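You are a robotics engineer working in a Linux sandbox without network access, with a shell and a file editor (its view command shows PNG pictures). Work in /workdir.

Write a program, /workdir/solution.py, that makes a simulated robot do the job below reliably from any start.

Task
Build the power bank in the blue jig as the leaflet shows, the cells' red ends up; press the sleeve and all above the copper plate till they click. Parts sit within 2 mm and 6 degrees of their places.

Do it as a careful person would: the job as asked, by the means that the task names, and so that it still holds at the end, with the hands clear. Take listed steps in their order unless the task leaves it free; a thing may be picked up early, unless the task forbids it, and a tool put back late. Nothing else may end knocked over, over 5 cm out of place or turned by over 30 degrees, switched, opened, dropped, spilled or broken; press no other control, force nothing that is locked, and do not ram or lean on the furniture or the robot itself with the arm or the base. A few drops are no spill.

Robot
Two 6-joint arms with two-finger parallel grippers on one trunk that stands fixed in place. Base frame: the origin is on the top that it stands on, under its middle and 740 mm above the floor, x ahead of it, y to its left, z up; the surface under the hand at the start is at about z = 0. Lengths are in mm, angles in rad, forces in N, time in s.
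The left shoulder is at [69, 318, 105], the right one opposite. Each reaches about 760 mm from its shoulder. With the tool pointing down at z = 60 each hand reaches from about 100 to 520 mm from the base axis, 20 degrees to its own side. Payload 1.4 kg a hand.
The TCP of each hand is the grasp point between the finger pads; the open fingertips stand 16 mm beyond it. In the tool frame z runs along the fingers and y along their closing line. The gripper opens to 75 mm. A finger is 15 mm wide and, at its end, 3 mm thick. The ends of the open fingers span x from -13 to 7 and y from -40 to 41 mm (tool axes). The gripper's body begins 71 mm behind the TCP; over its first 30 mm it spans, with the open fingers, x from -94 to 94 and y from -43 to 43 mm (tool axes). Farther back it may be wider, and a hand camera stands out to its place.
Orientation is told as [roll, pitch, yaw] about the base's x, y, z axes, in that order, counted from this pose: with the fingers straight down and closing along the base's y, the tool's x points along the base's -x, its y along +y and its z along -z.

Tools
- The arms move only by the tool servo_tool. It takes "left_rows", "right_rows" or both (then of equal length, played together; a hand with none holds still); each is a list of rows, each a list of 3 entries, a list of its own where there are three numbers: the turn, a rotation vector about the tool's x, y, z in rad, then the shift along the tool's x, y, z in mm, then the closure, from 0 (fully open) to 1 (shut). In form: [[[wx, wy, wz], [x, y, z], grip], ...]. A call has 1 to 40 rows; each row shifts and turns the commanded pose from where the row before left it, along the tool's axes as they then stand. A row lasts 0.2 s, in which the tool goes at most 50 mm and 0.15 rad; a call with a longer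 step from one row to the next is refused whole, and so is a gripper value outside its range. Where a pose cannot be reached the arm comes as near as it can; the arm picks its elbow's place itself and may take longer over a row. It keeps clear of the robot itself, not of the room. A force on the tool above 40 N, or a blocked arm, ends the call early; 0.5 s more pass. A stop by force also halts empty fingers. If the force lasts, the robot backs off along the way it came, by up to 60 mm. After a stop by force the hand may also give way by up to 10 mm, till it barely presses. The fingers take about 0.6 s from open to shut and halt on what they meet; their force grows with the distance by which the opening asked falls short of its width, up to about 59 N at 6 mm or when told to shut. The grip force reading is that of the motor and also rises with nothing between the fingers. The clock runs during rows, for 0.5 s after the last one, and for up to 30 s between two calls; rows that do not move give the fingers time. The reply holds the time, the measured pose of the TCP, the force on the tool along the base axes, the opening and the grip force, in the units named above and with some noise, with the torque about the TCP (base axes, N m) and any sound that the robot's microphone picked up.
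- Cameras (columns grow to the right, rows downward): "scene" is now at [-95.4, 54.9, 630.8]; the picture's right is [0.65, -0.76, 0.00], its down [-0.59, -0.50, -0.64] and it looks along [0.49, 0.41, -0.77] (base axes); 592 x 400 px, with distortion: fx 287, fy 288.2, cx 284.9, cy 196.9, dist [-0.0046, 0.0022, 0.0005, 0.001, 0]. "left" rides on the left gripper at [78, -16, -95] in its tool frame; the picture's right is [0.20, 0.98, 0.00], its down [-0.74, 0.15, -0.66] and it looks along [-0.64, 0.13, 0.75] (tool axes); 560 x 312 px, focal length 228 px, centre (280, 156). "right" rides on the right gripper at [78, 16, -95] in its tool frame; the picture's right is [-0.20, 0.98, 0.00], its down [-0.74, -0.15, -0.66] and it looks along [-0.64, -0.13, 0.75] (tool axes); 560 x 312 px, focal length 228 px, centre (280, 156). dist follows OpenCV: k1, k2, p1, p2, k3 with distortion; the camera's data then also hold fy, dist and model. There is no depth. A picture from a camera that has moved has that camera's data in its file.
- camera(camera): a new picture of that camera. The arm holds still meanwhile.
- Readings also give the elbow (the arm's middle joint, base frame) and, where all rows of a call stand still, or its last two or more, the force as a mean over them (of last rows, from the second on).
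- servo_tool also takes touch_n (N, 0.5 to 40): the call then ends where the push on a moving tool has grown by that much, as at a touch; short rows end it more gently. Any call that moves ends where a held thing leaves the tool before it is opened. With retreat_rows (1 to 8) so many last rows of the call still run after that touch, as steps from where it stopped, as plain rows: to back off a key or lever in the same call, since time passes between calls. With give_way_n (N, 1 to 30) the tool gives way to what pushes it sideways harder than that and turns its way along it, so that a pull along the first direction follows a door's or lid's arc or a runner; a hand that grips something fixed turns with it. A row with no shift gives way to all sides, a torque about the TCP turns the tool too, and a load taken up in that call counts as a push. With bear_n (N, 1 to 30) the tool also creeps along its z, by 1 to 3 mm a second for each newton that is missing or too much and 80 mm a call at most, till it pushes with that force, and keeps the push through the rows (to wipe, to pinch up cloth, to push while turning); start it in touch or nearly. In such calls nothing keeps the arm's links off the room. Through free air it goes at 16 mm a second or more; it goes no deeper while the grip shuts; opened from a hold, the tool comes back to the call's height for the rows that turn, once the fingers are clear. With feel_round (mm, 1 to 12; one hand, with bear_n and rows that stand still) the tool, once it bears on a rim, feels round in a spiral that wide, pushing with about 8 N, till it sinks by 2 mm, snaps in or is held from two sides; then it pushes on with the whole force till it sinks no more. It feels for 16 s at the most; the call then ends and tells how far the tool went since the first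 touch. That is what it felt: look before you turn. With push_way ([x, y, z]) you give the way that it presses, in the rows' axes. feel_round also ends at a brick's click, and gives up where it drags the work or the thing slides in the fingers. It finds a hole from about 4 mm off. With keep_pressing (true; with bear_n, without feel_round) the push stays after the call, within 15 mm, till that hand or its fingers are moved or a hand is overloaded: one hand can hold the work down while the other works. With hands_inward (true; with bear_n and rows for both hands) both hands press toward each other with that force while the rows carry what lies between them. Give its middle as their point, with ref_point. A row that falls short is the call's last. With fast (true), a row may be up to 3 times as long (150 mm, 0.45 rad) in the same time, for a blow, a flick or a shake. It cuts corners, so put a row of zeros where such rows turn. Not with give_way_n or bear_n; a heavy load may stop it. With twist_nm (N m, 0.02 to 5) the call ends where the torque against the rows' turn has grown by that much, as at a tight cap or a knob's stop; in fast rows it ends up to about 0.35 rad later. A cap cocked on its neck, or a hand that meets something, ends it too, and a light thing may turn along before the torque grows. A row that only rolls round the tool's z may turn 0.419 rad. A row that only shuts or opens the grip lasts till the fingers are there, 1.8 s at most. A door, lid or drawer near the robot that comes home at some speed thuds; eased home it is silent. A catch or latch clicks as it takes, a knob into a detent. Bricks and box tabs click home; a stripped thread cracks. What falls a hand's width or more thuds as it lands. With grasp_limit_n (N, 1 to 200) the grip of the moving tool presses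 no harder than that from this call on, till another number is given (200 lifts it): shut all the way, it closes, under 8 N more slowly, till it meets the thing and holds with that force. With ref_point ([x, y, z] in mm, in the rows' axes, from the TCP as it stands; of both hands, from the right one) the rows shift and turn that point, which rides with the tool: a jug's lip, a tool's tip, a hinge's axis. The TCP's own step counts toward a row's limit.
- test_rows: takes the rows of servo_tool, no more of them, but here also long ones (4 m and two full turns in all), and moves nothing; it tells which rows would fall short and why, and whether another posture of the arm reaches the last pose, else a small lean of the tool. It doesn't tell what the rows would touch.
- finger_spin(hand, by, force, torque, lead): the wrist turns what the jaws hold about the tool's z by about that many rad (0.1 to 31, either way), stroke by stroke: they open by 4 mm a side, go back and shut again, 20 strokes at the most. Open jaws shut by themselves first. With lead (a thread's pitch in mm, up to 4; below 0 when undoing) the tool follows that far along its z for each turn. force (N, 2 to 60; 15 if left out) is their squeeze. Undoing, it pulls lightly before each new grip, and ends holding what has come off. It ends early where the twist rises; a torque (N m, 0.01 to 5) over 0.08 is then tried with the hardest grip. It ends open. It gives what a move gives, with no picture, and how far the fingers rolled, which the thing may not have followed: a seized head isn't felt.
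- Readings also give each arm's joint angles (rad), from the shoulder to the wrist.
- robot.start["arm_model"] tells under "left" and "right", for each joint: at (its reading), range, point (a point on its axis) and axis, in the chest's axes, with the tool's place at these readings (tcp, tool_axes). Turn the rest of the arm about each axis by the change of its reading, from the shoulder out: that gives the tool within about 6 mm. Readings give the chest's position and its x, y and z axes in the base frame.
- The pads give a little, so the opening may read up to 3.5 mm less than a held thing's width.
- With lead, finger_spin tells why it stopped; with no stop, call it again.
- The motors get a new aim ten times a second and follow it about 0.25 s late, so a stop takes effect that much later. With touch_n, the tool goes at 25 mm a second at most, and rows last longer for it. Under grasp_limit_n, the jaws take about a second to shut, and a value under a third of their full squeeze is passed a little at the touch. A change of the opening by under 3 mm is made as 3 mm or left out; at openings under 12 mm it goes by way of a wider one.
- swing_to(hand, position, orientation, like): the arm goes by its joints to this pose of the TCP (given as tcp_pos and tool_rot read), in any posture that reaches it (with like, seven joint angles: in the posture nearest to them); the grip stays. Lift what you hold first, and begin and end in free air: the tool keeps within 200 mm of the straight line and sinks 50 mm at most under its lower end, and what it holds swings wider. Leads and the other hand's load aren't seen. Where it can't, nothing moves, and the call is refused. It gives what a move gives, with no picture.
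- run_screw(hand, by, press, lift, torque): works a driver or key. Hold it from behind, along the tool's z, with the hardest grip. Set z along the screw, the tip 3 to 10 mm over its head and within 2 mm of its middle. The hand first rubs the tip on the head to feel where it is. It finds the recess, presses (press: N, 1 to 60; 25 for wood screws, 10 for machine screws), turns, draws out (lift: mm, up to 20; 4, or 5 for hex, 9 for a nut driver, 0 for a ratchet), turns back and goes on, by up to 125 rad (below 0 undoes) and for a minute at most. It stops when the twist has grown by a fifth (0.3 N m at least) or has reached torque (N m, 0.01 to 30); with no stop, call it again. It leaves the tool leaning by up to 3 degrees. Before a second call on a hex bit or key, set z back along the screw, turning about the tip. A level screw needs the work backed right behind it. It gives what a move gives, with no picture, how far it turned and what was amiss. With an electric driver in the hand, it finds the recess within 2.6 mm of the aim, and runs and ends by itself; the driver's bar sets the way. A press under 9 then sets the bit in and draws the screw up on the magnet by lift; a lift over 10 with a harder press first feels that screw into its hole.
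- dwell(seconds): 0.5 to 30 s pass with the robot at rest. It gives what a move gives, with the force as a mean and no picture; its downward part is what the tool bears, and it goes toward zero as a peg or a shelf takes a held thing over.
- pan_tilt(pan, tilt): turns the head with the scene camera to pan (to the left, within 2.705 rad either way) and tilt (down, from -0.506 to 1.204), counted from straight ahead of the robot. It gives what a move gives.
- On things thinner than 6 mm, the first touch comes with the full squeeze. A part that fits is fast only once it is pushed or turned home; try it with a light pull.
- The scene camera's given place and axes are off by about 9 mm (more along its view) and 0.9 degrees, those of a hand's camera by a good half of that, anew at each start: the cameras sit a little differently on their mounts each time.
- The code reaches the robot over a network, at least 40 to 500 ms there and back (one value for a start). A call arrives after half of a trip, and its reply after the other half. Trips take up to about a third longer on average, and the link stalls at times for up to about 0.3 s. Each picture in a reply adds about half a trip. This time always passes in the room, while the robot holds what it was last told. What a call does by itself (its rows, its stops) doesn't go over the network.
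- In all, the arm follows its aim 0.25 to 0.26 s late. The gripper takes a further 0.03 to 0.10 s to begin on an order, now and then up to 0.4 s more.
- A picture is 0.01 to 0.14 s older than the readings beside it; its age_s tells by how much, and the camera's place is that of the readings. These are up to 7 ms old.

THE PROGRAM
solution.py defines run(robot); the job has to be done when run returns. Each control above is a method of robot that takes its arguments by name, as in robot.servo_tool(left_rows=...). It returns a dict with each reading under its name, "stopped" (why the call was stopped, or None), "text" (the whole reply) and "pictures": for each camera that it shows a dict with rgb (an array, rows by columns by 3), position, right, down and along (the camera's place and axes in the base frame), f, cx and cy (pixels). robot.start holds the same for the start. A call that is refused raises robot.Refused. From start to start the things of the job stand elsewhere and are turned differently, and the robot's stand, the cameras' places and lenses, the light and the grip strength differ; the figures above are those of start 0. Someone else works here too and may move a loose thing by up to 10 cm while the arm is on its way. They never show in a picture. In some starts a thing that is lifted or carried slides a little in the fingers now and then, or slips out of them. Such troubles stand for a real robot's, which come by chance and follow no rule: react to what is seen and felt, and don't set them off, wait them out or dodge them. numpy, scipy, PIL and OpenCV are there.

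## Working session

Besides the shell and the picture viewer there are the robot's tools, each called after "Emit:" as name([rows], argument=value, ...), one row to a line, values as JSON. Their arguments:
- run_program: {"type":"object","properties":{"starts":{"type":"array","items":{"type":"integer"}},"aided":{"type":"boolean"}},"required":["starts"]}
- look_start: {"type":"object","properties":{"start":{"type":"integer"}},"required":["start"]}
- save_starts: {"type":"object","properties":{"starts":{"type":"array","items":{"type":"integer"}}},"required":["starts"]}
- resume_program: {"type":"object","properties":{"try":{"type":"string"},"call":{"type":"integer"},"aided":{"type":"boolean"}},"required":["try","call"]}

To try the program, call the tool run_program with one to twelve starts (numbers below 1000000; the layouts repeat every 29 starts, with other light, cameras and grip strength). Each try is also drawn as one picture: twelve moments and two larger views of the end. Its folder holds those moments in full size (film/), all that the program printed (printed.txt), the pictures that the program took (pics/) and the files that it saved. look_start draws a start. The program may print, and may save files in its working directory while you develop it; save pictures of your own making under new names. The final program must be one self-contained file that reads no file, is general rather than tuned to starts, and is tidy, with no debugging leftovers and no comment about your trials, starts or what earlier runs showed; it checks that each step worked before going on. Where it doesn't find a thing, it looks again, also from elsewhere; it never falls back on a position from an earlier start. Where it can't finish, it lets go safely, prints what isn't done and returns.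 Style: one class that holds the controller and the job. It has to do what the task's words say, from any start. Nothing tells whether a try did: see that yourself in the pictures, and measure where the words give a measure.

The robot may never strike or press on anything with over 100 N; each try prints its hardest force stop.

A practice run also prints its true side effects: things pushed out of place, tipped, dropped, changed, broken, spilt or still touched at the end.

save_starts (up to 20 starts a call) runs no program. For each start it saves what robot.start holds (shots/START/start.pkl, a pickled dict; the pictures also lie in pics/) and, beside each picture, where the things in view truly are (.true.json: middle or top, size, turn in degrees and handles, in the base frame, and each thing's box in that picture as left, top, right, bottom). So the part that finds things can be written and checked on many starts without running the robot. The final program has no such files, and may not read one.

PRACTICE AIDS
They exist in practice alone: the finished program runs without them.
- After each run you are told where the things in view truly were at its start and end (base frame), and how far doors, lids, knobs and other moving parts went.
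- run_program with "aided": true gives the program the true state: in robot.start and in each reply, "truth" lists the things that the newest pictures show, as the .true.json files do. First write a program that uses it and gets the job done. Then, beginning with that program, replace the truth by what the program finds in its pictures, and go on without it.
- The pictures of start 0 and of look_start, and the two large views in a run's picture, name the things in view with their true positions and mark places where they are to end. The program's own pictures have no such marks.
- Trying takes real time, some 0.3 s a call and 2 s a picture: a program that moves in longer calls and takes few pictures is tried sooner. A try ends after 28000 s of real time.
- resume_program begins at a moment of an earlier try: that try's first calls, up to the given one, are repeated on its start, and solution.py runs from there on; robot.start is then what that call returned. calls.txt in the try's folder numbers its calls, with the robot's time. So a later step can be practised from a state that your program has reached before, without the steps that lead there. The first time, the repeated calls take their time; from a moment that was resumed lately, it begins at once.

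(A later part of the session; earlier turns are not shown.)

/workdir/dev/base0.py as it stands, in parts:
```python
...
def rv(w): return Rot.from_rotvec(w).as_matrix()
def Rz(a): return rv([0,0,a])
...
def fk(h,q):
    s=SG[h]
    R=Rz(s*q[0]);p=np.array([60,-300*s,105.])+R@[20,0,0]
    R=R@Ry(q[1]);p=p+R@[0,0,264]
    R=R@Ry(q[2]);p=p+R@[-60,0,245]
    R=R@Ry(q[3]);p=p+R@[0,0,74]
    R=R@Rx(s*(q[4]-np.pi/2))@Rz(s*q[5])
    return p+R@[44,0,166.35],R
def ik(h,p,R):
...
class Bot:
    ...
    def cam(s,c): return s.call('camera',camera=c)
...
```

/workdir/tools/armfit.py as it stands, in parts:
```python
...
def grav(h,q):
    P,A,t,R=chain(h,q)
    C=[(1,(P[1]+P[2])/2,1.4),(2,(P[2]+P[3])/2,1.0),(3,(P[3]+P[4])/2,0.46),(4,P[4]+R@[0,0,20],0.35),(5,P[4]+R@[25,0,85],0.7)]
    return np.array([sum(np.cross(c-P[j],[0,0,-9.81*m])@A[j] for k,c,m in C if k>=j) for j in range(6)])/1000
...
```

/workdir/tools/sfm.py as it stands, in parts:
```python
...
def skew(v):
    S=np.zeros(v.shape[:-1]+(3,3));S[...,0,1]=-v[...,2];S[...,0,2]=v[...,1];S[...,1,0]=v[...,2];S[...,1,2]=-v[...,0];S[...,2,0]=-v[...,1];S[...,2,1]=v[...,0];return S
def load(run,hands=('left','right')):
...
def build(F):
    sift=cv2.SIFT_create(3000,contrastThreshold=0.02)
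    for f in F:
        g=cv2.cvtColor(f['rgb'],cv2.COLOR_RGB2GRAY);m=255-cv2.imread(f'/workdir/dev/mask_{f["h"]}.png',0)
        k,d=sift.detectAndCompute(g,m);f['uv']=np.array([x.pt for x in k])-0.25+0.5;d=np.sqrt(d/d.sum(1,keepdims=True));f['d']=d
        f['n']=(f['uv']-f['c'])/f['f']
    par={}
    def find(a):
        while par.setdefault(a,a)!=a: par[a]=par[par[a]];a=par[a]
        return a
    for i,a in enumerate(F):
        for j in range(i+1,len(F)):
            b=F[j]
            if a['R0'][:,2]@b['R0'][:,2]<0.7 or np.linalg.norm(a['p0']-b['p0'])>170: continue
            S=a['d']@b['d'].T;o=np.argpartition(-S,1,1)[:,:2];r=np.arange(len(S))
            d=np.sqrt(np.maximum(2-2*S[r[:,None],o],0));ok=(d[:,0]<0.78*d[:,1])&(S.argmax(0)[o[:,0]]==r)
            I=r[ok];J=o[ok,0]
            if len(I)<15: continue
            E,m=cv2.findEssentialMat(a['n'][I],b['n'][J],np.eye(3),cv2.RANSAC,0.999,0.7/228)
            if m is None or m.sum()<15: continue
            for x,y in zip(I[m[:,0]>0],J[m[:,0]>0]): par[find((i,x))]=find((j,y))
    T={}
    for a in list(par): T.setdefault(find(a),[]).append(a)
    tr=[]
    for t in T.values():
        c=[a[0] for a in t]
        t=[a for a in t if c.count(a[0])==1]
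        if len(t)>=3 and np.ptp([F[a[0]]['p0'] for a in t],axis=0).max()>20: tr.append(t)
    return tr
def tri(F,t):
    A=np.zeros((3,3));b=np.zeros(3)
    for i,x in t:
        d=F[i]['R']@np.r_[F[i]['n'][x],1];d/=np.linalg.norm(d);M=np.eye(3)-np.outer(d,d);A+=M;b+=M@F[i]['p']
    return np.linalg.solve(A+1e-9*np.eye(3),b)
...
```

View /workdir/view/a.png

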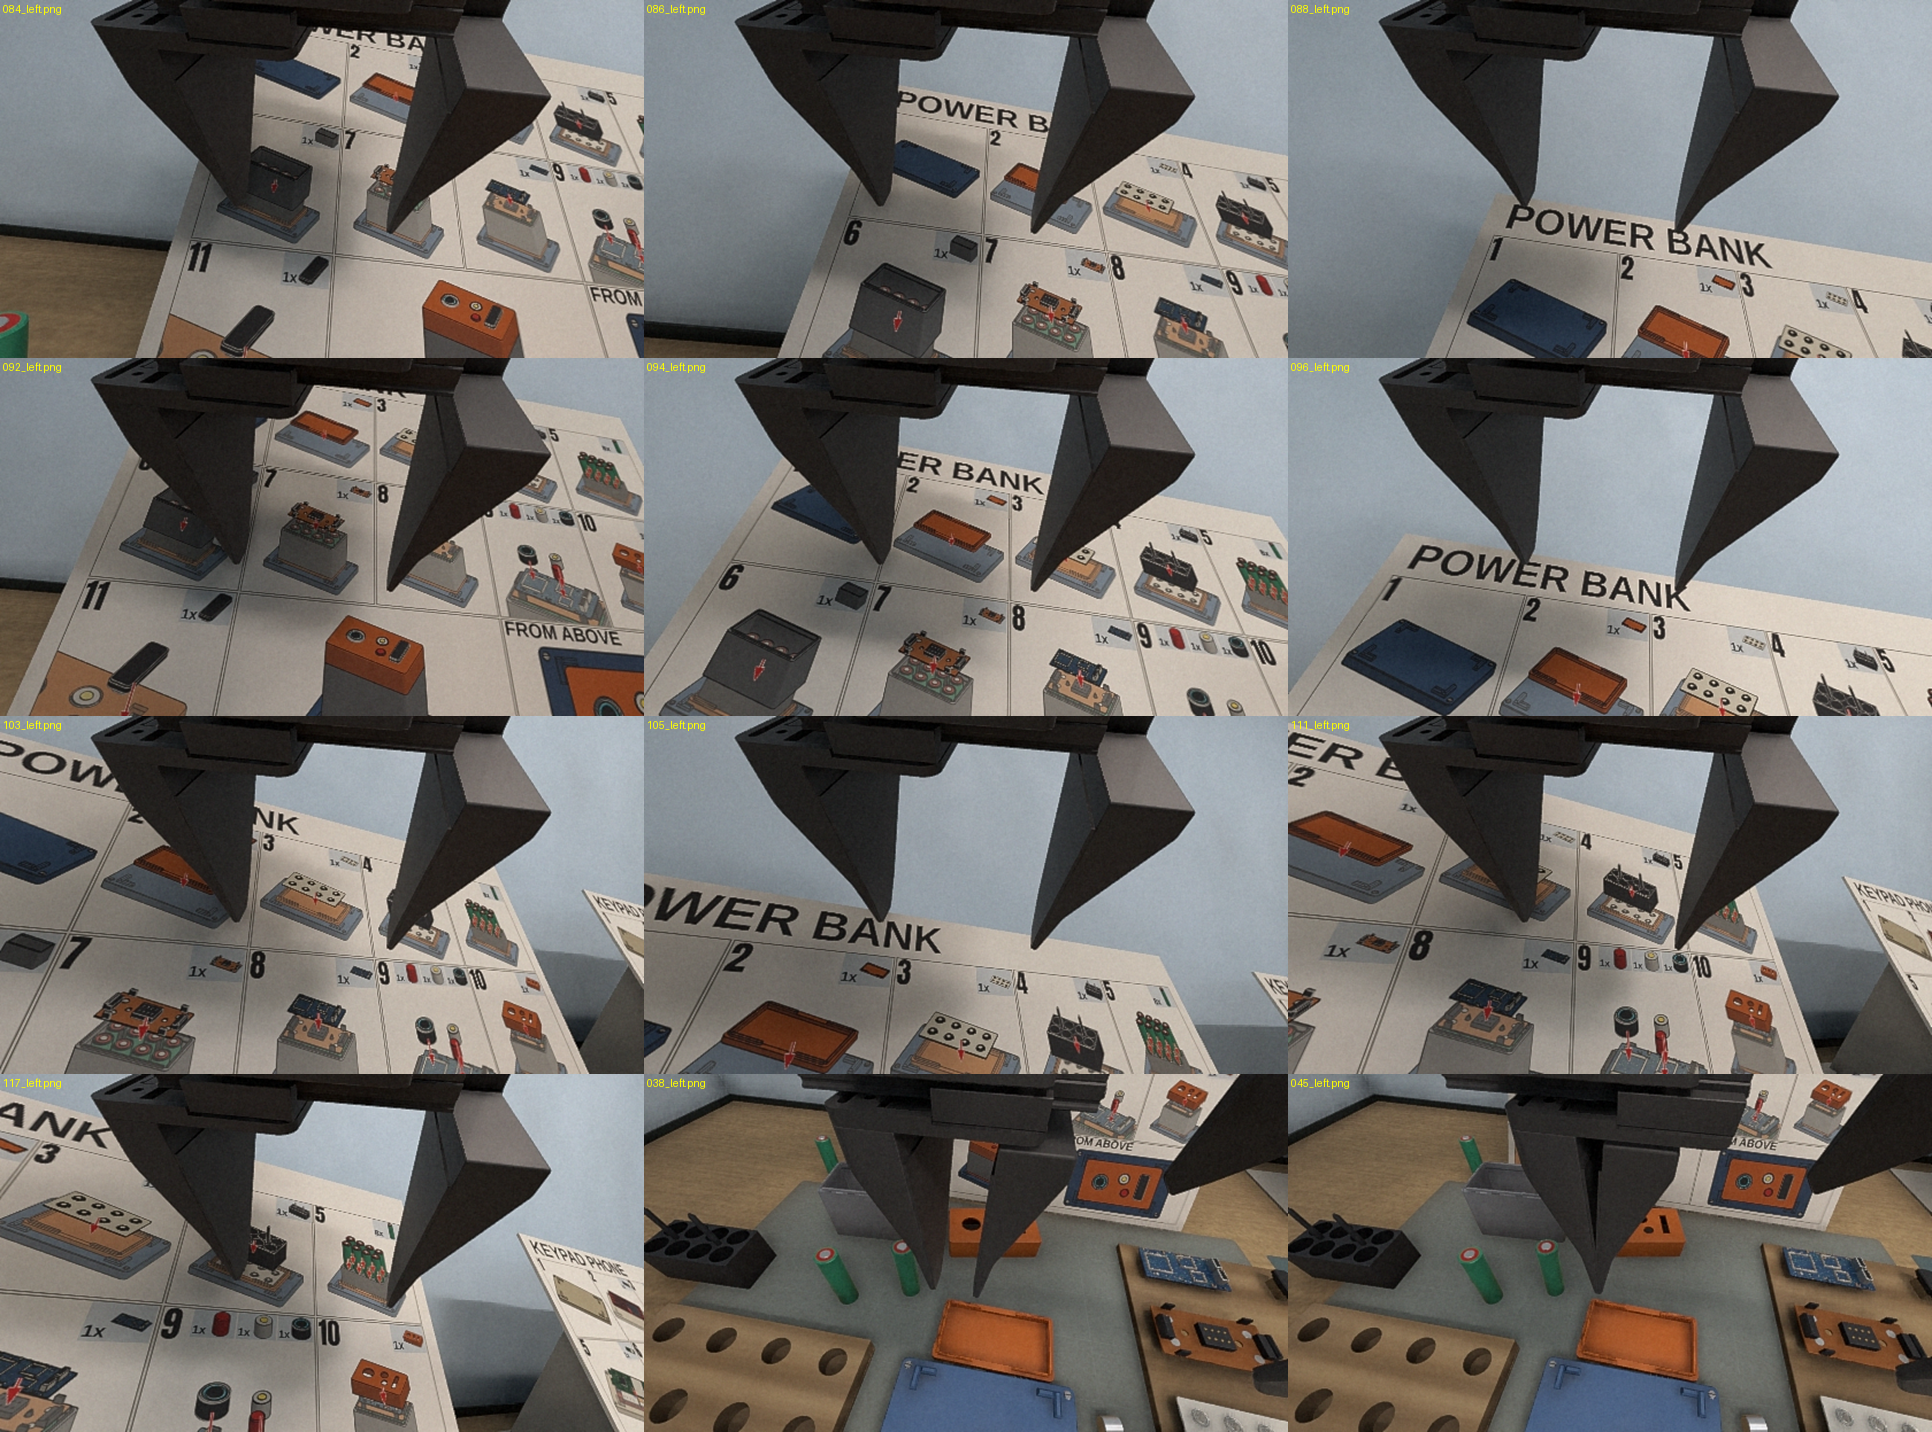

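```bash
cd /workdir; cat > tools/ba2.py <<'E'
import sys;sys.path.insert(0,'/workdir/tools')
from armfit import *
HI_={'left':0,'right':1}
NP=18
def model(f,x):
    x=x[HI_[f['h']]*NP:][:NP]
    p,R=fk(f['h'],f['Q']+x[:6]+x[12:18]*f['G'])
    return p+R@(f['cp']+x[9:12]),R@rv(x[6:9])@f['cR']
def ba2(F,tr,init=None):
    for h in HI_:
        Fh=[f for f in F if f['h']==h]
        if not Fh: continue
        cp=np.mean([f['tR'].T@(f['p0']-f['tp']) for f in Fh],0);cR=Rot.from_matrix([f['tR'].T@f['R0'] for f in Fh]).mean().as_matrix()
        print(h,cp,cR.T.round(4).tolist())
        for f in Fh:
            Rt=f['R0']@cR.T;f['Q']=ik(h,f['p0']-Rt@cp,Rt);f['G']=grav(h,f['Q']);f['cp']=cp;f['cR']=cR
    N=len(F);x=np.zeros(2*NP) if init is None else init.copy();dl=np.zeros((N,6));cam=np.zeros(2)
    def poses():
        for f,d in zip(F,dl):
            p,R=model(f,x);c=p+R[:,2]*100;f['R']=rv(d[:3])@R;f['p']=c+d[3:]-f['R'][:,2]*100
    poses()
    hi=np.array([HI_[f['h']] for f in F])
    for rnd,sc in enumerate([8,3,1.5,0.6,0.4,0.3]):
        X=np.array([tri(F,t) for t in tr])
        ok=[k for k,t in enumerate(tr) if all(40<(X[k]-F[i]['p'])@F[i]['R'][:,2]<1500 for i,_ in t)]
        X=X[ok];T=[tr[k] for k in ok]
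        ci=np.array([i for t in T for i,_ in t]);pi=np.array([k for k,t in enumerate(T) for a in t]);n=np.array([F[i]['n'][j] for t in T for i,j in t])
        for it in range(6):
            R=np.array([f['R'] for f in F]);P=np.array([f['p'] for f in F])
            D=X[pi]-P[ci];Y=np.einsum('nji,nj->ni',R[ci],D);Y[:,2]=np.maximum(Y[:,2],10);u=Y[:,:2]/Y[:,2:]
            e=(u*(1+cam[hi[ci]][:,None])-n)*228;en=np.linalg.norm(e,axis=1);w=1/np.sqrt(1+(en/sc)**2)/0.3
            Jp=np.zeros((len(Y),2,3));Jp[:,0,0]=Jp[:,1,1]=1/Y[:,2];Jp[:,:,2]=-u/Y[:,2:];Jp*=228
            JX=Jp@R[ci].transpose(0,2,1)*w[:,None,None];Jc=np.concatenate([JX@skew(D),-JX,(u*228*w[:,None])[...,None]],2)
            rows=np.arange(2*len(Y)).reshape(-1,2,1)
            cols=np.c_[ci[:,None]*6+np.arange(6),6*N+hi[ci]]
            A=sp.csr_matrix((Jc.ravel(),(np.broadcast_to(rows,Jc.shape).ravel(),np.broadcast_to(cols[:,None],Jc.shape).ravel())),shape=(2*len(Y),6*N+2))
            B=sp.csr_matrix((JX.ravel(),(np.broadcast_to(rows,JX.shape).ravel(),np.broadcast_to((pi[:,None]*3+np.arange(3))[:,None],JX.shape).ravel())),shape=(2*len(Y),3*len(X)))
            ew=(e*w[:,None]).ravel()
            V=np.zeros((len(X),3,3));np.add.at(V,pi,JX.transpose(0,2,1)@JX);V+=1e-5*np.eye(3)
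            Vi=sp.bsr_matrix((np.linalg.inv(V),np.arange(len(X)),np.arange(len(X)+1))).tocsr()
            W=A.T@B;H=(A.T@A-W@Vi@W.T).toarray();g=A.T@ew-W@(Vi@(B.T@ew))
            M=np.zeros((6*N+2,6*N+2+2*NP));M[:,:6*N+2]=np.eye(6*N+2)
            for i,f in enumerate(F):
                M[6*i+3:6*i+6,6*i:6*i+3]=skew(f['R'][:,2]*100)
                p0,Ra=model(f,x)
                for k in range(NP):
                    kk=HI_[f['h']]*NP+k;xx=x.copy();xx[kk]+=1e-5;p1,Rb=model(f,xx);dR=Rb@Ra.T
                    M[6*i:6*i+6,6*N+2+kk]=np.r_[dR[2,1],dR[0,2],dR[1,0],p1-p0]/1e-5
            pw=np.r_[np.tile([1/0.002**2]*3+[1/0.5**2]*3,N),1/0.01**2,1/0.01**2,np.tile([1/0.05**2]*6+[1/0.01**2]*3+[1/4**2]*3+[1e8,1/0.003**2,1/0.003**2,1/.02**2,1/.02**2,1e8],2)]
            pe=np.r_[dl.ravel(),cam,x]
            dd=-np.linalg.solve(M.T@H@M+np.diag(pw),M.T@g+pw*pe);d=M@dd;dX=-(Vi@(B.T@ew+W.T@d)).reshape(-1,3)
            X+=np.clip(dX,-60,60);dl+=dd[:6*N].reshape(-1,6);cam+=dd[6*N:6*N+2];x+=dd[6*N+2:];poses()
        print('round',rnd,len(X),len(e),'median',np.median(en).round(3),'cam',cam*1000,'dl',np.degrees(dl[:,:3].std(0)),dl[:,3:].std(0))
    for i,f in enumerate(F): f['nobs']=int(((ci==i)&(en<1)).sum());f['dl']=dl[i]
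    for k in (0,1):
        y=x[k*NP:][:NP];print('off',np.degrees(y[:6]),'rot',np.degrees(y[6:9]),'t',y[9:12],'c',np.degrees(y[12:]))
    good=np.array([np.median(en[pi==k])<0.5 and np.linalg.eigvalsh(V[k])[0]>0.5 for k in range(len(X))])
    return X[good],x
if __name__=='__main__':
    F=[]
    for r in sys.argv[2:]:
        Fr=load(r);import glob,os
        names=[os.path.basename(n)[:-4] for n in sorted(glob.glob(f'/workdir/runs/{r}/pics/*.png')) if 'scene' not in n and '000_' not in n]
        for f,n in zip(Fr,names): f['name']=r[:3]+'/'+n
        if r.startswith('008'): Fr=[f for f in Fr if f['h']=='left' and int(f['name'][4:7])>80]
        if r.startswith('007'): Fr=Fr[:1]+Fr[13:]
        F+=Fr
    tr=build(F);X,x=ba2(F,tr)
    for f in F: f.pop('d')
    pickle.dump((F,X,x),open(sys.argv[1],'wb'))
    print([f['nobs'] for f in F])
E
time python3 tools/ba2.py dev/ba11.pkl 006_start11 007_start11 008_start11; python3 - <<'E'
import pickle,numpy as np
F,X,x=pickle.load(open('/workdir/dev/ba11.pkl','rb'))
Y=X[(X[:,2]<30)&(X[:,0]<480)]
print(len(X),len(Y));print(np.histogram(Y[:,2],np.arange(-12,31,1.))[0])
E
```

```text
left [ 77.239 -15.852 -94.833] [[0.2026, 0.9793, -0.0001], [-0.7381, 0.1526, -0.6572], [-0.6436, 0.1332, 0.7537]]
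right [ 77.524  17.379 -94.43 ] [[-0.2051, 0.9787, 0.0008], [-0.7376, -0.1541, -0.6574], [-0.6433, -0.1354, 0.7536]]
round 0 1728 9829 median 0.498 cam [ 2.935 15.649] dl [0.622 0.545 1.232] [2.878 3.119 2.557]
round 1 1729 9836 median 0.397 cam [0.68  6.065] dl [0.505 0.222 0.645] [2.935 2.546 1.968]
round 2 1728 9828 median 0.358 cam [ 0.344 21.223] dl [0.242 0.152 0.218] [1.216 1.356 0.85 ]
round 3 1728 9828 median 0.29 cam [0.622 4.492] dl [0.087 0.071 0.125] [0.451 0.634 0.41 ]
round 4 1727 9821 median 0.269 cam [ 0.583 -0.908] dl [0.057 0.047 0.112] [0.371 0.511 0.281]
round 5 1727 9821 median 0.26 cam [ 0.495 -1.197] dl [0.054 0.045 0.107] [0.359 0.494 0.256]
off [-0.734 -0.125  0.531 -1.185 -1.592 -1.758] rot [0.466 0.692 0.203] t [-4.583 -2.453 -2.414] c [-0.     0.036 -0.035  0.355  0.175  0.   ]
off [-5.635 -0.21   1.063 -2.038  1.94  -0.535] rot [ 0.113  0.321 -0.117] t [0.272 2.233 2.458] c [-0.     0.05  -0.008  0.505  0.592 -0.   ]
[31, 0, 62, 0, 27, 54, 42, 0, 67, 22, 41, 0, 4, 45, 116, 75, 189, 109, 66, 101, 93, 100, 59, 62, 51, 0, 0, 0, 0, 0, 9, 10, 13, 2, 2, 7, 0, 0, 19, 15, 7, 9, 0, 36, 11, 0, 0, 13, 34, 8, 7, 0, 16, 42, 11, 14, 6, 26, 14, 4, 28, 12, 5, 229, 210, 146, 201, 187, 133, 143, 79, 140, 167, 161, 168, 124, 129, 100, 103, 117, 74, 86, 104, 121, 110, 107, 101, 121, 180, 238, 219, 192, 218, 170, 167, 51, 190, 222, 81, 130, 180, 85, 166, 165, 137, 100]
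790 128
[ 0  0  0  0  0  0  0  0  0  1  0  2  2  3  3  1  1  4  5  5  6 10  5  3
  6  8 12  4  5  5  5  4  5  1  6  9  4  2  0  0  1  0]
real	0m45.519s
user	1m22.649s
sys	0m0.772s
```

```bash
cd /workdir; cat > tools/crop.py <<'E'
import sys,cv2,numpy as np
# crop.py out cols scale gamma  file:x0,y0,w,h ...   (coordinates in the 180-deg rotated picture)
out,cols,sc,gam=sys.argv[1],int(sys.argv[2]),float(sys.argv[3]),float(sys.argv[4]);ims=[]
for a in sys.argv[5:]:
    f,b=a.split(':');x,y,w,h=map(int,b.split(','));im=cv2.imread(f)
    if 'scene' not in f: im=im[::-1,::-1]
    im=(255*(im[y:y+h,x:x+w]/255.)**gam).astype(np.uint8)
    ims.append(cv2.resize(im,None,fx=sc,fy=sc,interpolation=cv2.INTER_CUBIC))
w=max(i.shape[1] for i in ims);h=max(i.shape[0] for i in ims)
M=np.zeros((h*((len(ims)+cols-1)//cols),w*cols,3),np.uint8)
for k,i in enumerate(ims): M[k//cols*h:k//cols*h+i.shape[0],k%cols*w:k%cols*w+i.shape[1]]=i
cv2.imwrite(out,M)
E
cd runs/006_start11/pics; python3 ../../../tools/crop.py /workdir/view/a.png 2 4 0.8 150_right.png:180,192,210,120 144_right.png:170,185,210,120 018_left.png:170,185,210,120 155_right.png:10,110,210,120 098_right.png:165,192,230,120 091_right.png:240,175,210,120
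```

```text
(no output)
```

View /workdir/view/a.png

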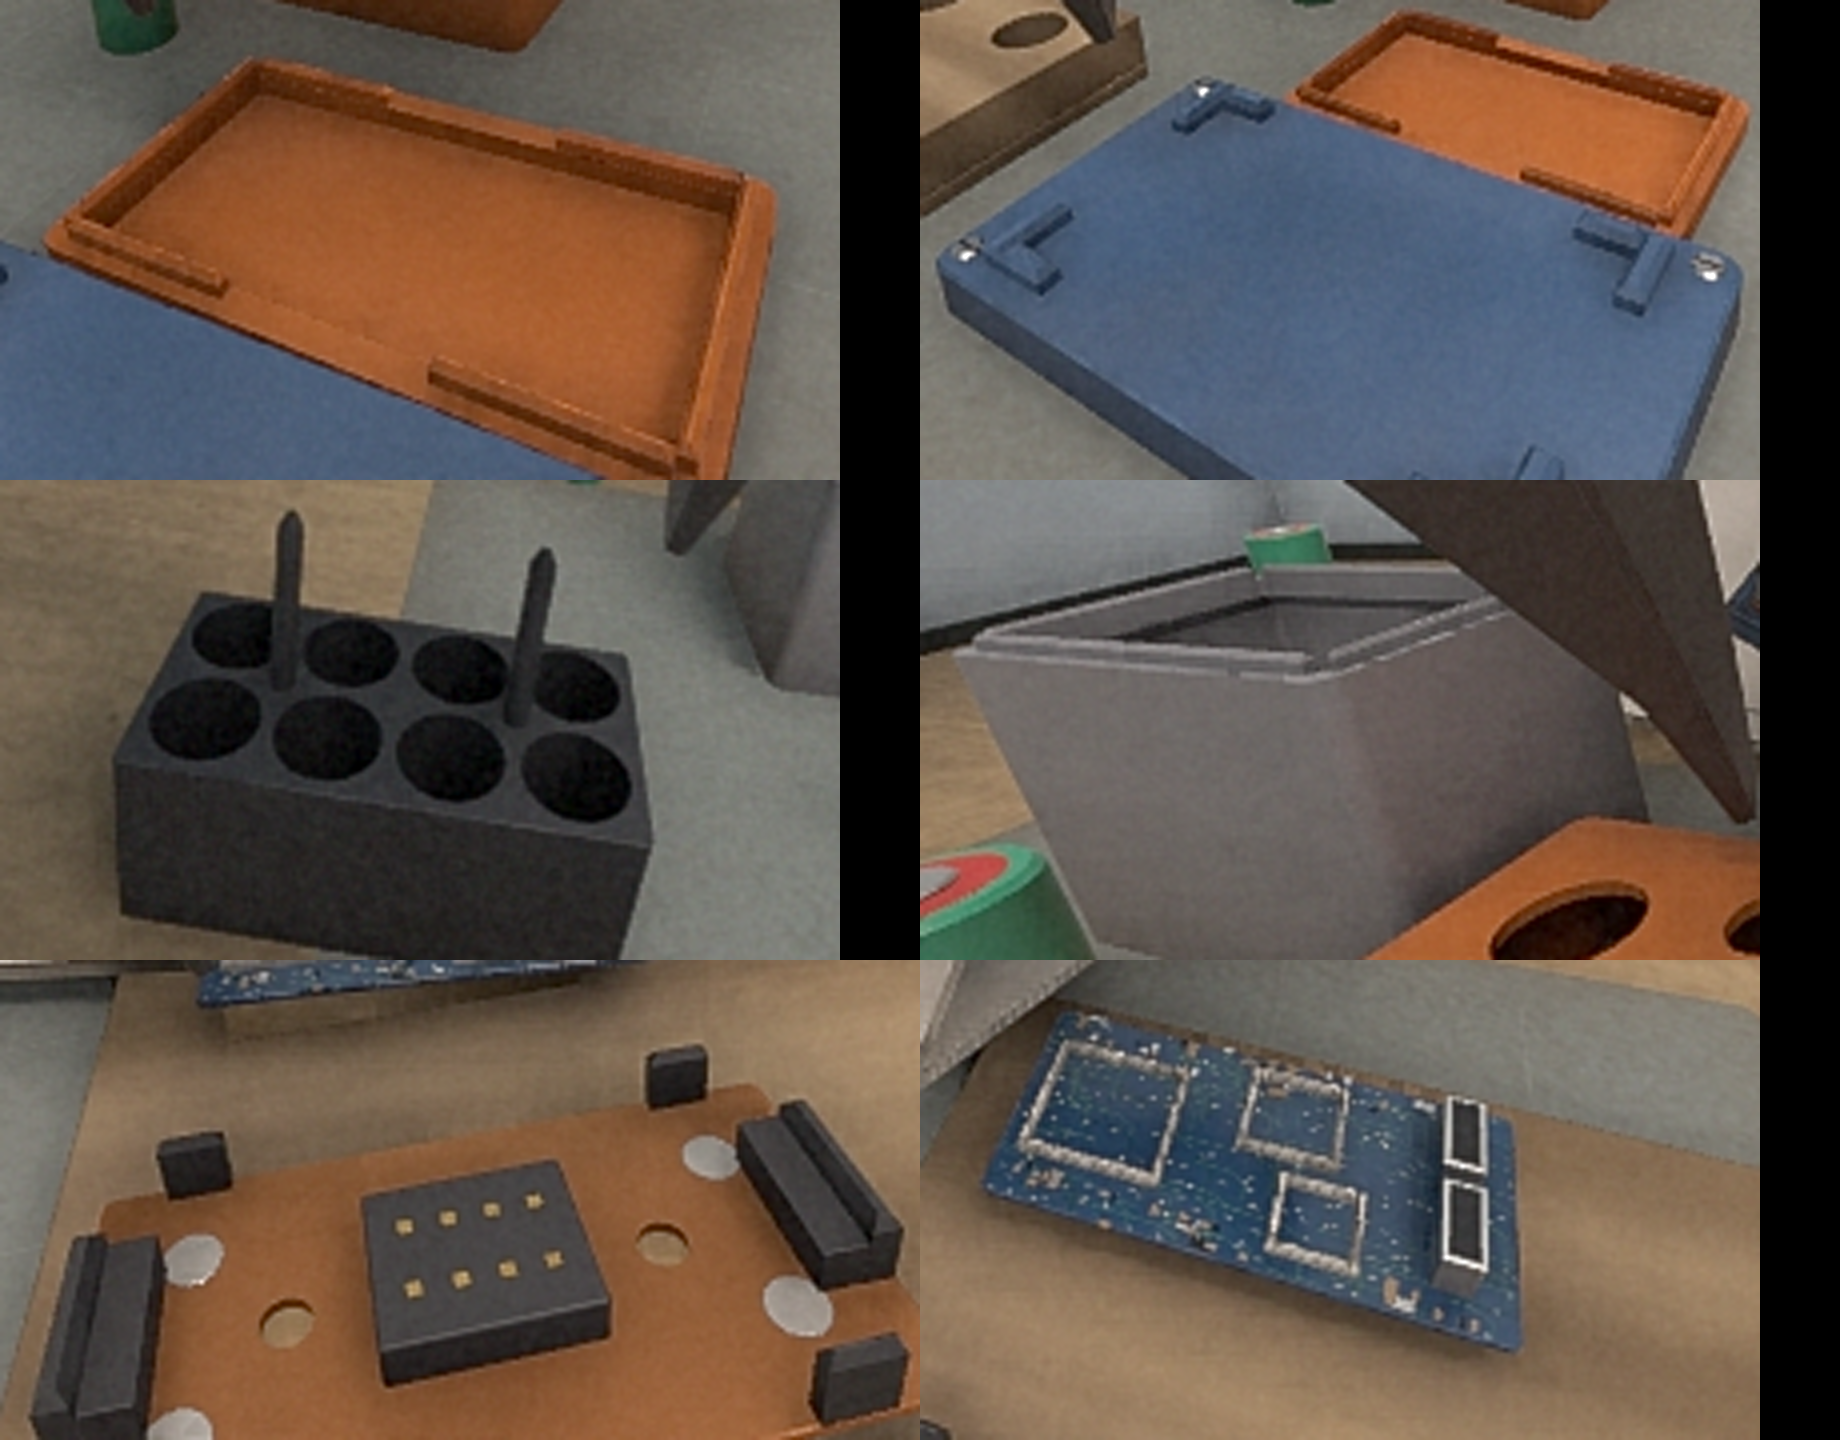

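```bash
cd /workdir; cat > tools/ortho.py <<'E'
import sys;sys.path.insert(0,'/workdir/tools')
from sfm import *
def ortho(F,c,yaw,z,w,h,sc=6,nbest=4,gam=0.8,axes=None,title=''):
    xs=(np.arange(int(w*sc))+.5)/sc-w/2;ys=h/2-(np.arange(int(h*sc))+.5)/sc
    X,Y=np.meshgrid(xs,ys);R=Rz(np.radians(yaw))
    P=(np.stack([X,Y,np.full_like(X,z)],-1) if axes is None else axes(X,Y,z))@R.T+[c[0],c[1],0]
    S=[]
    for f in F:
        C=(P-f['p'])@f['R'];uv=(C[...,:2]/np.maximum(C[...,2:],1)*f['f']+f['c']-0.5).astype(np.float32)
        m=255-cv2.imread(f'/workdir/dev/mask_{f["h"]}.png',0)
        ok=(cv2.remap(m,uv[...,0],uv[...,1],0)>0)&(C[...,2]>10)
        if ok.mean()<0.5: continue
        d=f['p']-P.mean((0,1));q=ok.mean()**.5*(abs(d[2]) if axes is None else abs((R@axes(0,0,1.))@d))/np.linalg.norm(d)**2
        im=cv2.remap(f['rgb'],uv[...,0],uv[...,1],cv2.INTER_CUBIC).astype(np.float32);im[~ok]=np.nan
        S.append((q,im,f['name']))
    S.sort(key=lambda s:-s[0]);S=S[:nbest]
    im=np.nan_to_num(np.nanmean([s[1] for s in S],0));im=(255*np.clip(im/255*1.15,0,1)**gam).astype(np.uint8)[...,::-1].copy()
    for x in range(-int(w/2)//10*10,int(w/2)+1,10):
        cv2.putText(im,str(x),(int((x+w/2)*sc)-8,im.shape[0]-3),0,.35,(0,255,255))
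        for y in range(-int(h/2)//10*10,int(h/2)+1,10):
            cv2.drawMarker(im,(int((x+w/2)*sc),int((h/2-y)*sc)),(0,255,255),0,5)
            if x==0: cv2.putText(im,str(y),(0,int((h/2-y)*sc)+3),0,.35,(0,255,255))
    cv2.putText(im,title+' z=%.1f '%z+' '.join(s[2] for s in S[:3]),(20,12),0,.4,(255,255,255))
    return im
def tile(ims,cols,out):
    w=max(i.shape[1] for i in ims);h=max(i.shape[0] for i in ims)
    M=np.zeros((h*((len(ims)+cols-1)//cols),w*cols,3),np.uint8)
    for k,i in enumerate(ims): M[k//cols*h:k//cols*h+i.shape[0],k%cols*w:k%cols*w+i.shape[1]]=i
    cv2.imwrite(out,M)
E
python3 - <<'E' 2>/dev/null
import sys;sys.path.insert(0,'/workdir/tools')
from ortho import *
F,X,x=pickle.load(open('/workdir/dev/ba11.pkl','rb'))
L=[f for f in F if f['h']=='left'];R=[f for f in F if f['h']=='right']
tile([ortho(L,(212,6),-90,10,150,100,4),ortho(L,(281,6),-91,8,150,100,4),ortho(L,(372,15),-100,26,150,100,4),ortho(L,(308,293),-89,40,150,100,4,gam=.5),ortho(L,(308,-176),-92,18,150,100,4),ortho(R,(308,-176),-92,18,150,100,4)],3,'/workdir/view/a.png')
E
```

```text
(no output)
```

View /workdir/view/a.png

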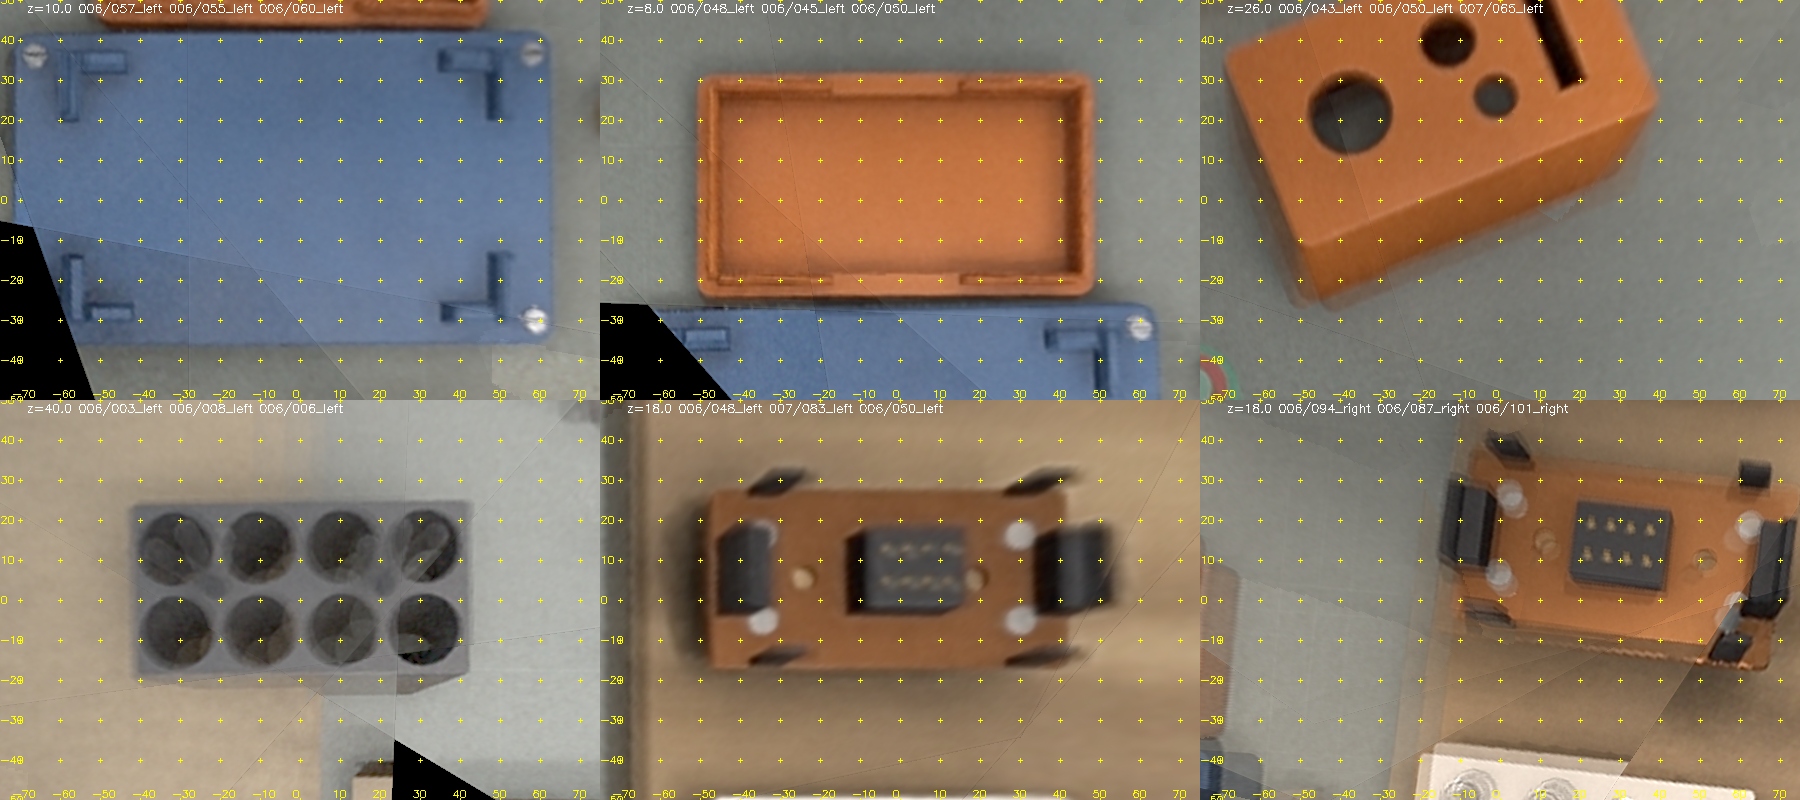

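```bash
cd /workdir; cat > /tmp/g.py <<'E'
import cv2,numpy as np
def grid(im,x0,y0,sc,step=20):
    im=im.copy()
    for x in range((x0//step+1)*step,x0+int(im.shape[1]/sc),step):
        cv2.putText(im,str(x),(int((x-x0)*sc)-10,10),0,.35,(0,255,255))
        for y in range((y0//step+1)*step,y0+int(im.shape[0]/sc),step):
            cv2.drawMarker(im,(int((x-x0)*sc),int((y-y0)*sc)),(0,255,255),0,5)
            cv2.putText(im,str(y),(0,int((y-y0)*sc)+3),0,.35,(0,255,255))
    return im
a=np.mean([cv2.imread(f'runs/008_start11/pics/{n}_left.png') for n in ('088','096','105')],0)[::-1,::-1]
a=(255*np.clip(a/200,0,1)**.6).astype(np.uint8)
o=grid(cv2.resize(a[:215,60:500],None,fx=4,fy=4,interpolation=cv2.INTER_CUBIC),60,0,4)
b=[]
for n in ('038','045'):
    a=cv2.imread(f'runs/008_start11/pics/{n}_left.png')[::-1,::-1];a=(255*np.clip(a/200,0,1)**.6).astype(np.uint8)
    b.append(grid(cv2.resize(a[:215,160:380],None,fx=4,fy=4,interpolation=cv2.INTER_CUBIC),160,0,4))
cv2.imwrite('view/a.png',np.vstack([o,np.hstack(b)]))
E
python3 /tmp/g.py
```

```text
(no output)
```

View /workdir/view/a.png

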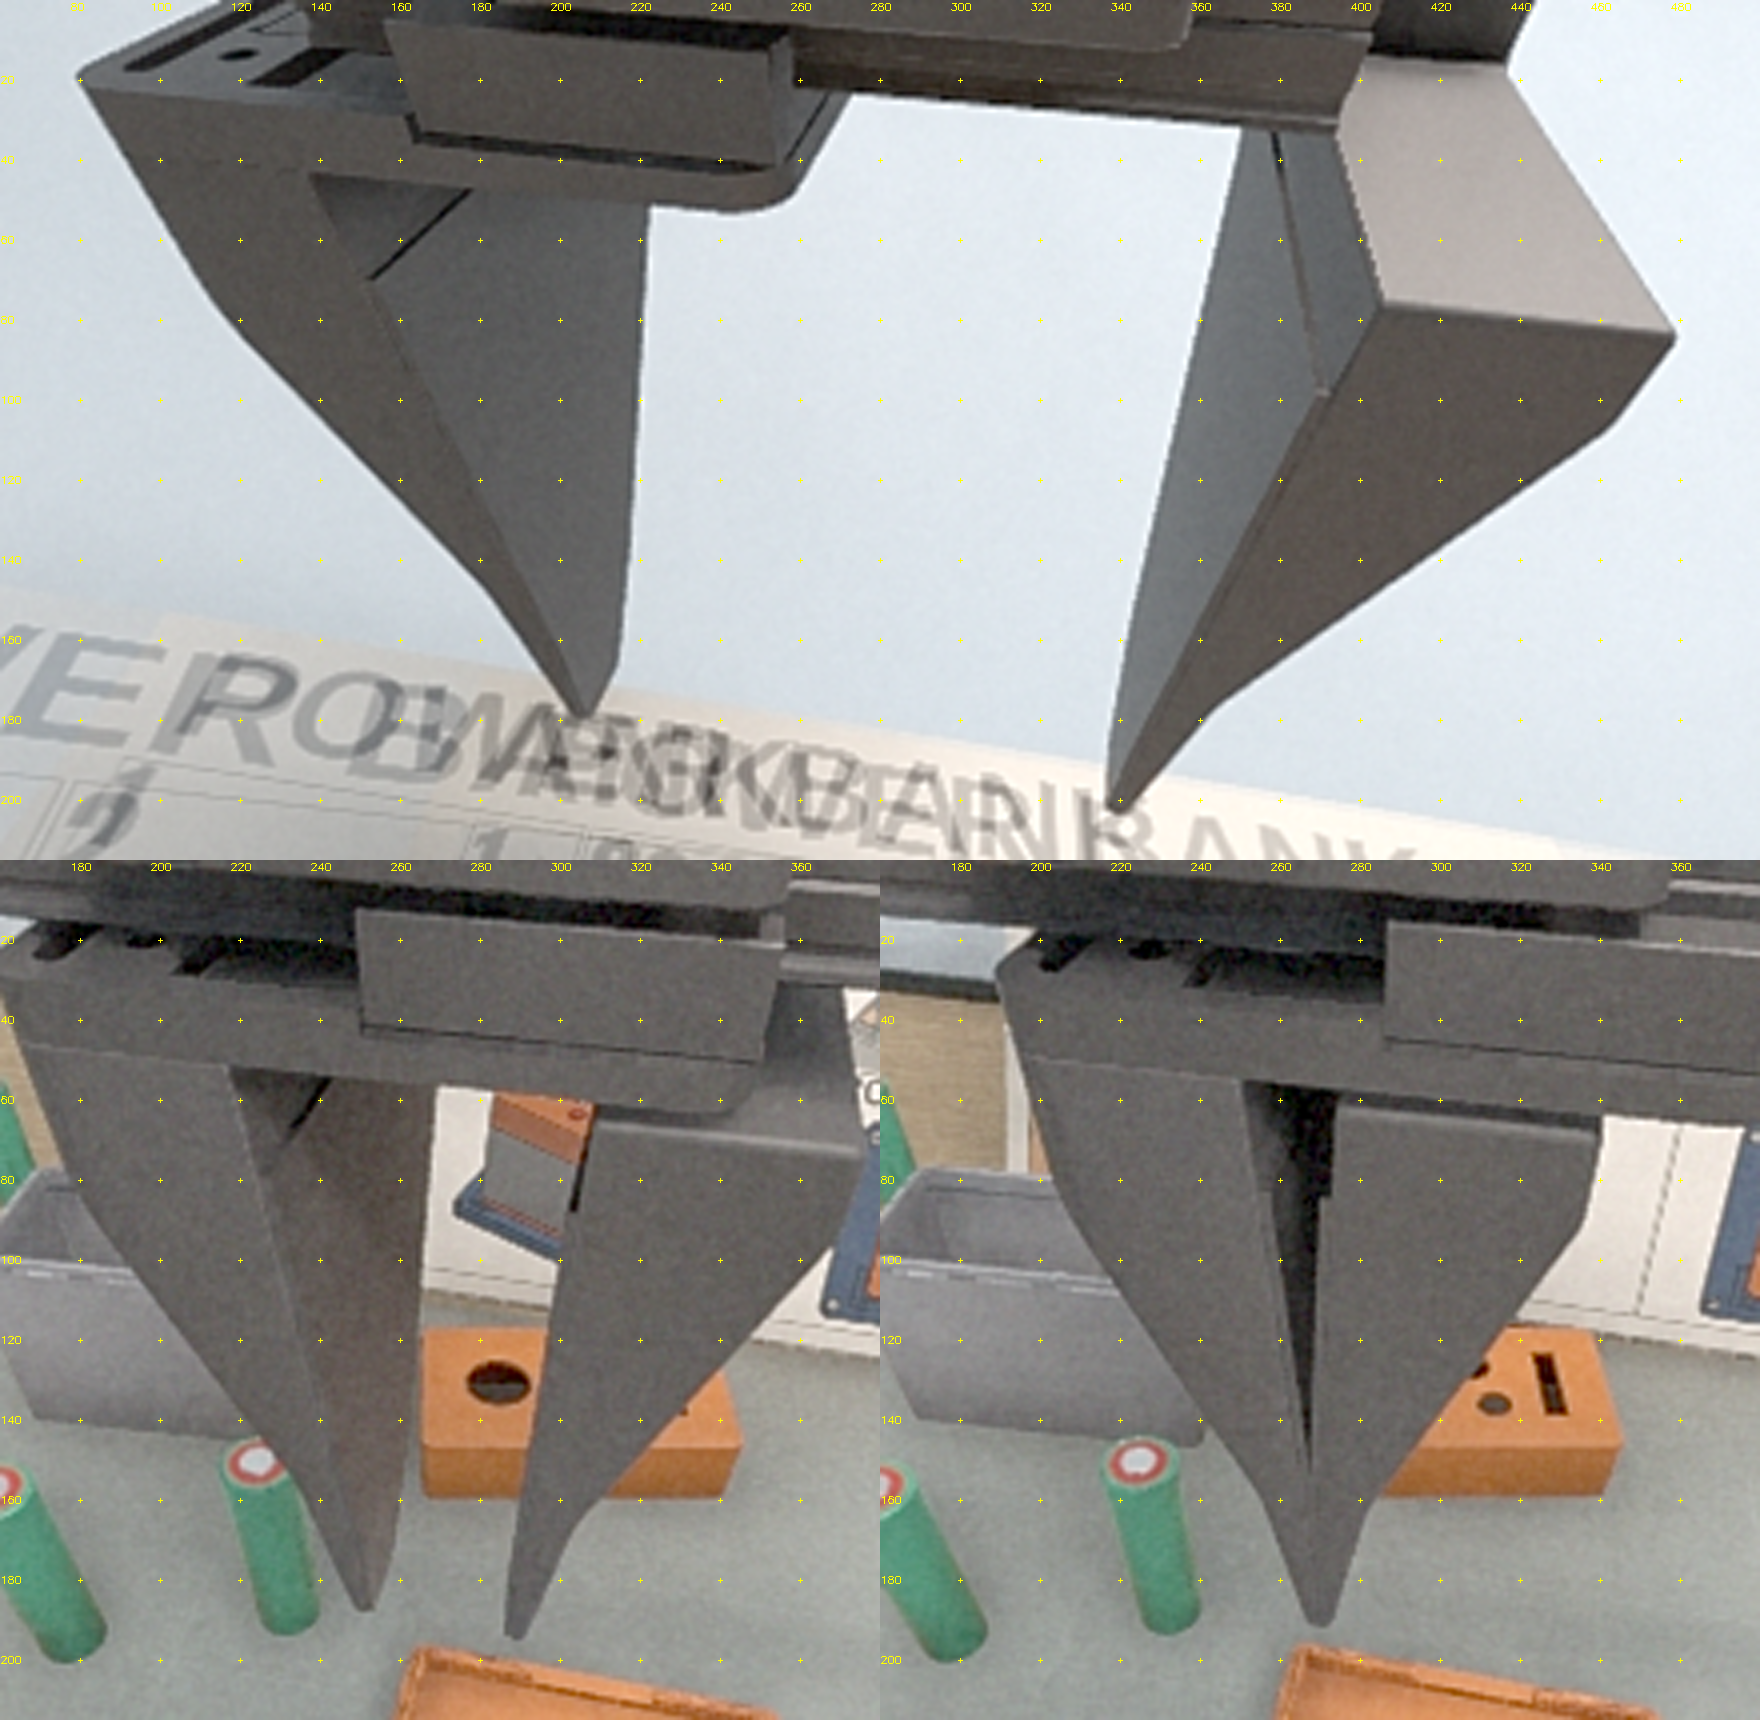

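```bash
cd /workdir; python3 - <<'E'
import sys;sys.path.insert(0,'/workdir/tools')
from sfm import *
F,X,x=pickle.load(open('/workdir/dev/ba11.pkl','rb'))
f=F[0];cp=f['cp']+x[9:12];cR=rv(x[6:9])@f['cR'];print(cp,f['f'])
def ray(p):
    d=cR@np.array([(560-p[0]-280)/f['f'],(312-p[1]-156)/f['f'],1]);return d/np.linalg.norm(d)
def tri(obs):
    A=np.zeros((3,3));b=np.zeros(3);L=[]
    for sg,op,p in obs:
        S=np.diag([1,sg,1]);d=S@ray(p);o=S@cp-[0,op/2,0];M=np.eye(3)-np.outer(d,d);A+=M;b+=M@o;L.append((M,o))
    P=np.linalg.solve(A,b);return P,[round(np.linalg.norm(M@(P-o)),2) for M,o in L]
def mk(sg,*ps): return [(sg,o,p) for o,p in zip((75,18.9,0),ps) if p]
D={'tipA':mk(1,(205.5,179.5),(251.5,187.5),(269,191)),'tipB':mk(-1,(339,203),(289,195),(271,191)),
'Bouter':mk(-1,(478.5,84),(376,74),(340.5,68)),'Binner':mk(-1,(405.5,76.5),(308,66),(274,62)),
'Bk1':mk(-1,(462.5,107),None,(335.5,91.5)),'Ak1':mk(1,(116,80),(184,90),(209,92)),'Bk2':mk(-1,(363,178),(305.5,164),(282,160)),'Ak2':mk(1,(181,147),None,(256,159)),
'Aback':mk(1,(214.5,165),(258,175)),'Atop':mk(1,(79,19),None,(189,27)),'Bstep':mk(-1,(391,98),(303,88),(270,84)),'Astep':mk(1,(152.5,70),(228,80),(256,83))}
for k,o in D.items(): print(k,*tri(o))
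for k in ('tip%s','%sk1','%sk2','%sstep'): print(k,*tri(D[k%'A']+D[k%'B']))
E
cd runs/008_start11/pics;  python3 ../../../tools/crop.py /workdir/view/a.png 3 3.5 0.5 006_right.png:190,30,170,220 049_right.png:200,30,170,220  059_right.png:200,20,170,220 057_right.png:200,20,170,220 075_right.png:200,20,170,220  022_right.png:200,40,170,220
```

```text
[ 72.656 -18.305 -97.247] 228.3
tipA [ 7.636  0.824 12.271] [np.float64(0.12), np.float64(0.41), np.float64(0.3)]
tipB [ 7.009  0.772 13.341] [np.float64(0.25), np.float64(0.6), np.float64(0.39)]
Bouter [  6.883  23.733 -62.39 ] [np.float64(0.17), np.float64(0.58), np.float64(0.48)]
Binner [  8.425   3.948 -63.147] [np.float64(0.14), np.float64(0.47), np.float64(0.36)]
Bk1 [  7.667  23.361 -55.148] [np.float64(0.06), np.float64(0.06)]
Ak1 [  8.566  20.59  -49.343] [np.float64(0.17), np.float64(0.32), np.float64(0.15)]
Bk2 [  5.81    6.713 -13.061] [np.float64(1.51), np.float64(1.28), np.float64(1.04)]
Ak2 [  8.813   5.566 -15.652] [np.float64(0.04), np.float64(0.04)]
Aback [-3.799  0.457 14.187] [np.float64(0.77), np.float64(0.77)]
Atop [  6.983  22.287 -70.13 ] [np.float64(0.28), np.float64(0.28)]
Bstep [  8.571   2.779 -55.734] [np.float64(0.25), np.float64(0.79), np.float64(0.58)]
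Astep [  8.333   2.729 -55.337] [np.float64(0.19), np.float64(0.21), np.float64(0.11)]
tip%s [ 7.53   0.833 12.458] [np.float64(0.04), np.float64(0.45), np.float64(0.28), np.float64(0.41), np.float64(0.6), np.float64(0.31)]
%sk1 [  5.884  23.012 -50.052] [np.float64(2.09), np.float64(2.69), np.float64(2.54), np.float64(4.02), np.float64(3.43)]
%sk2 [  6.932   6.614 -13.986] [np.float64(0.61), np.float64(0.62), np.float64(1.3), np.float64(1.54), np.float64(1.15)]
%sstep [  8.317   2.746 -55.448] [np.float64(0.12), np.float64(0.27), np.float64(0.19), np.float64(0.21), np.float64(0.8), np.float64(0.62)]
```

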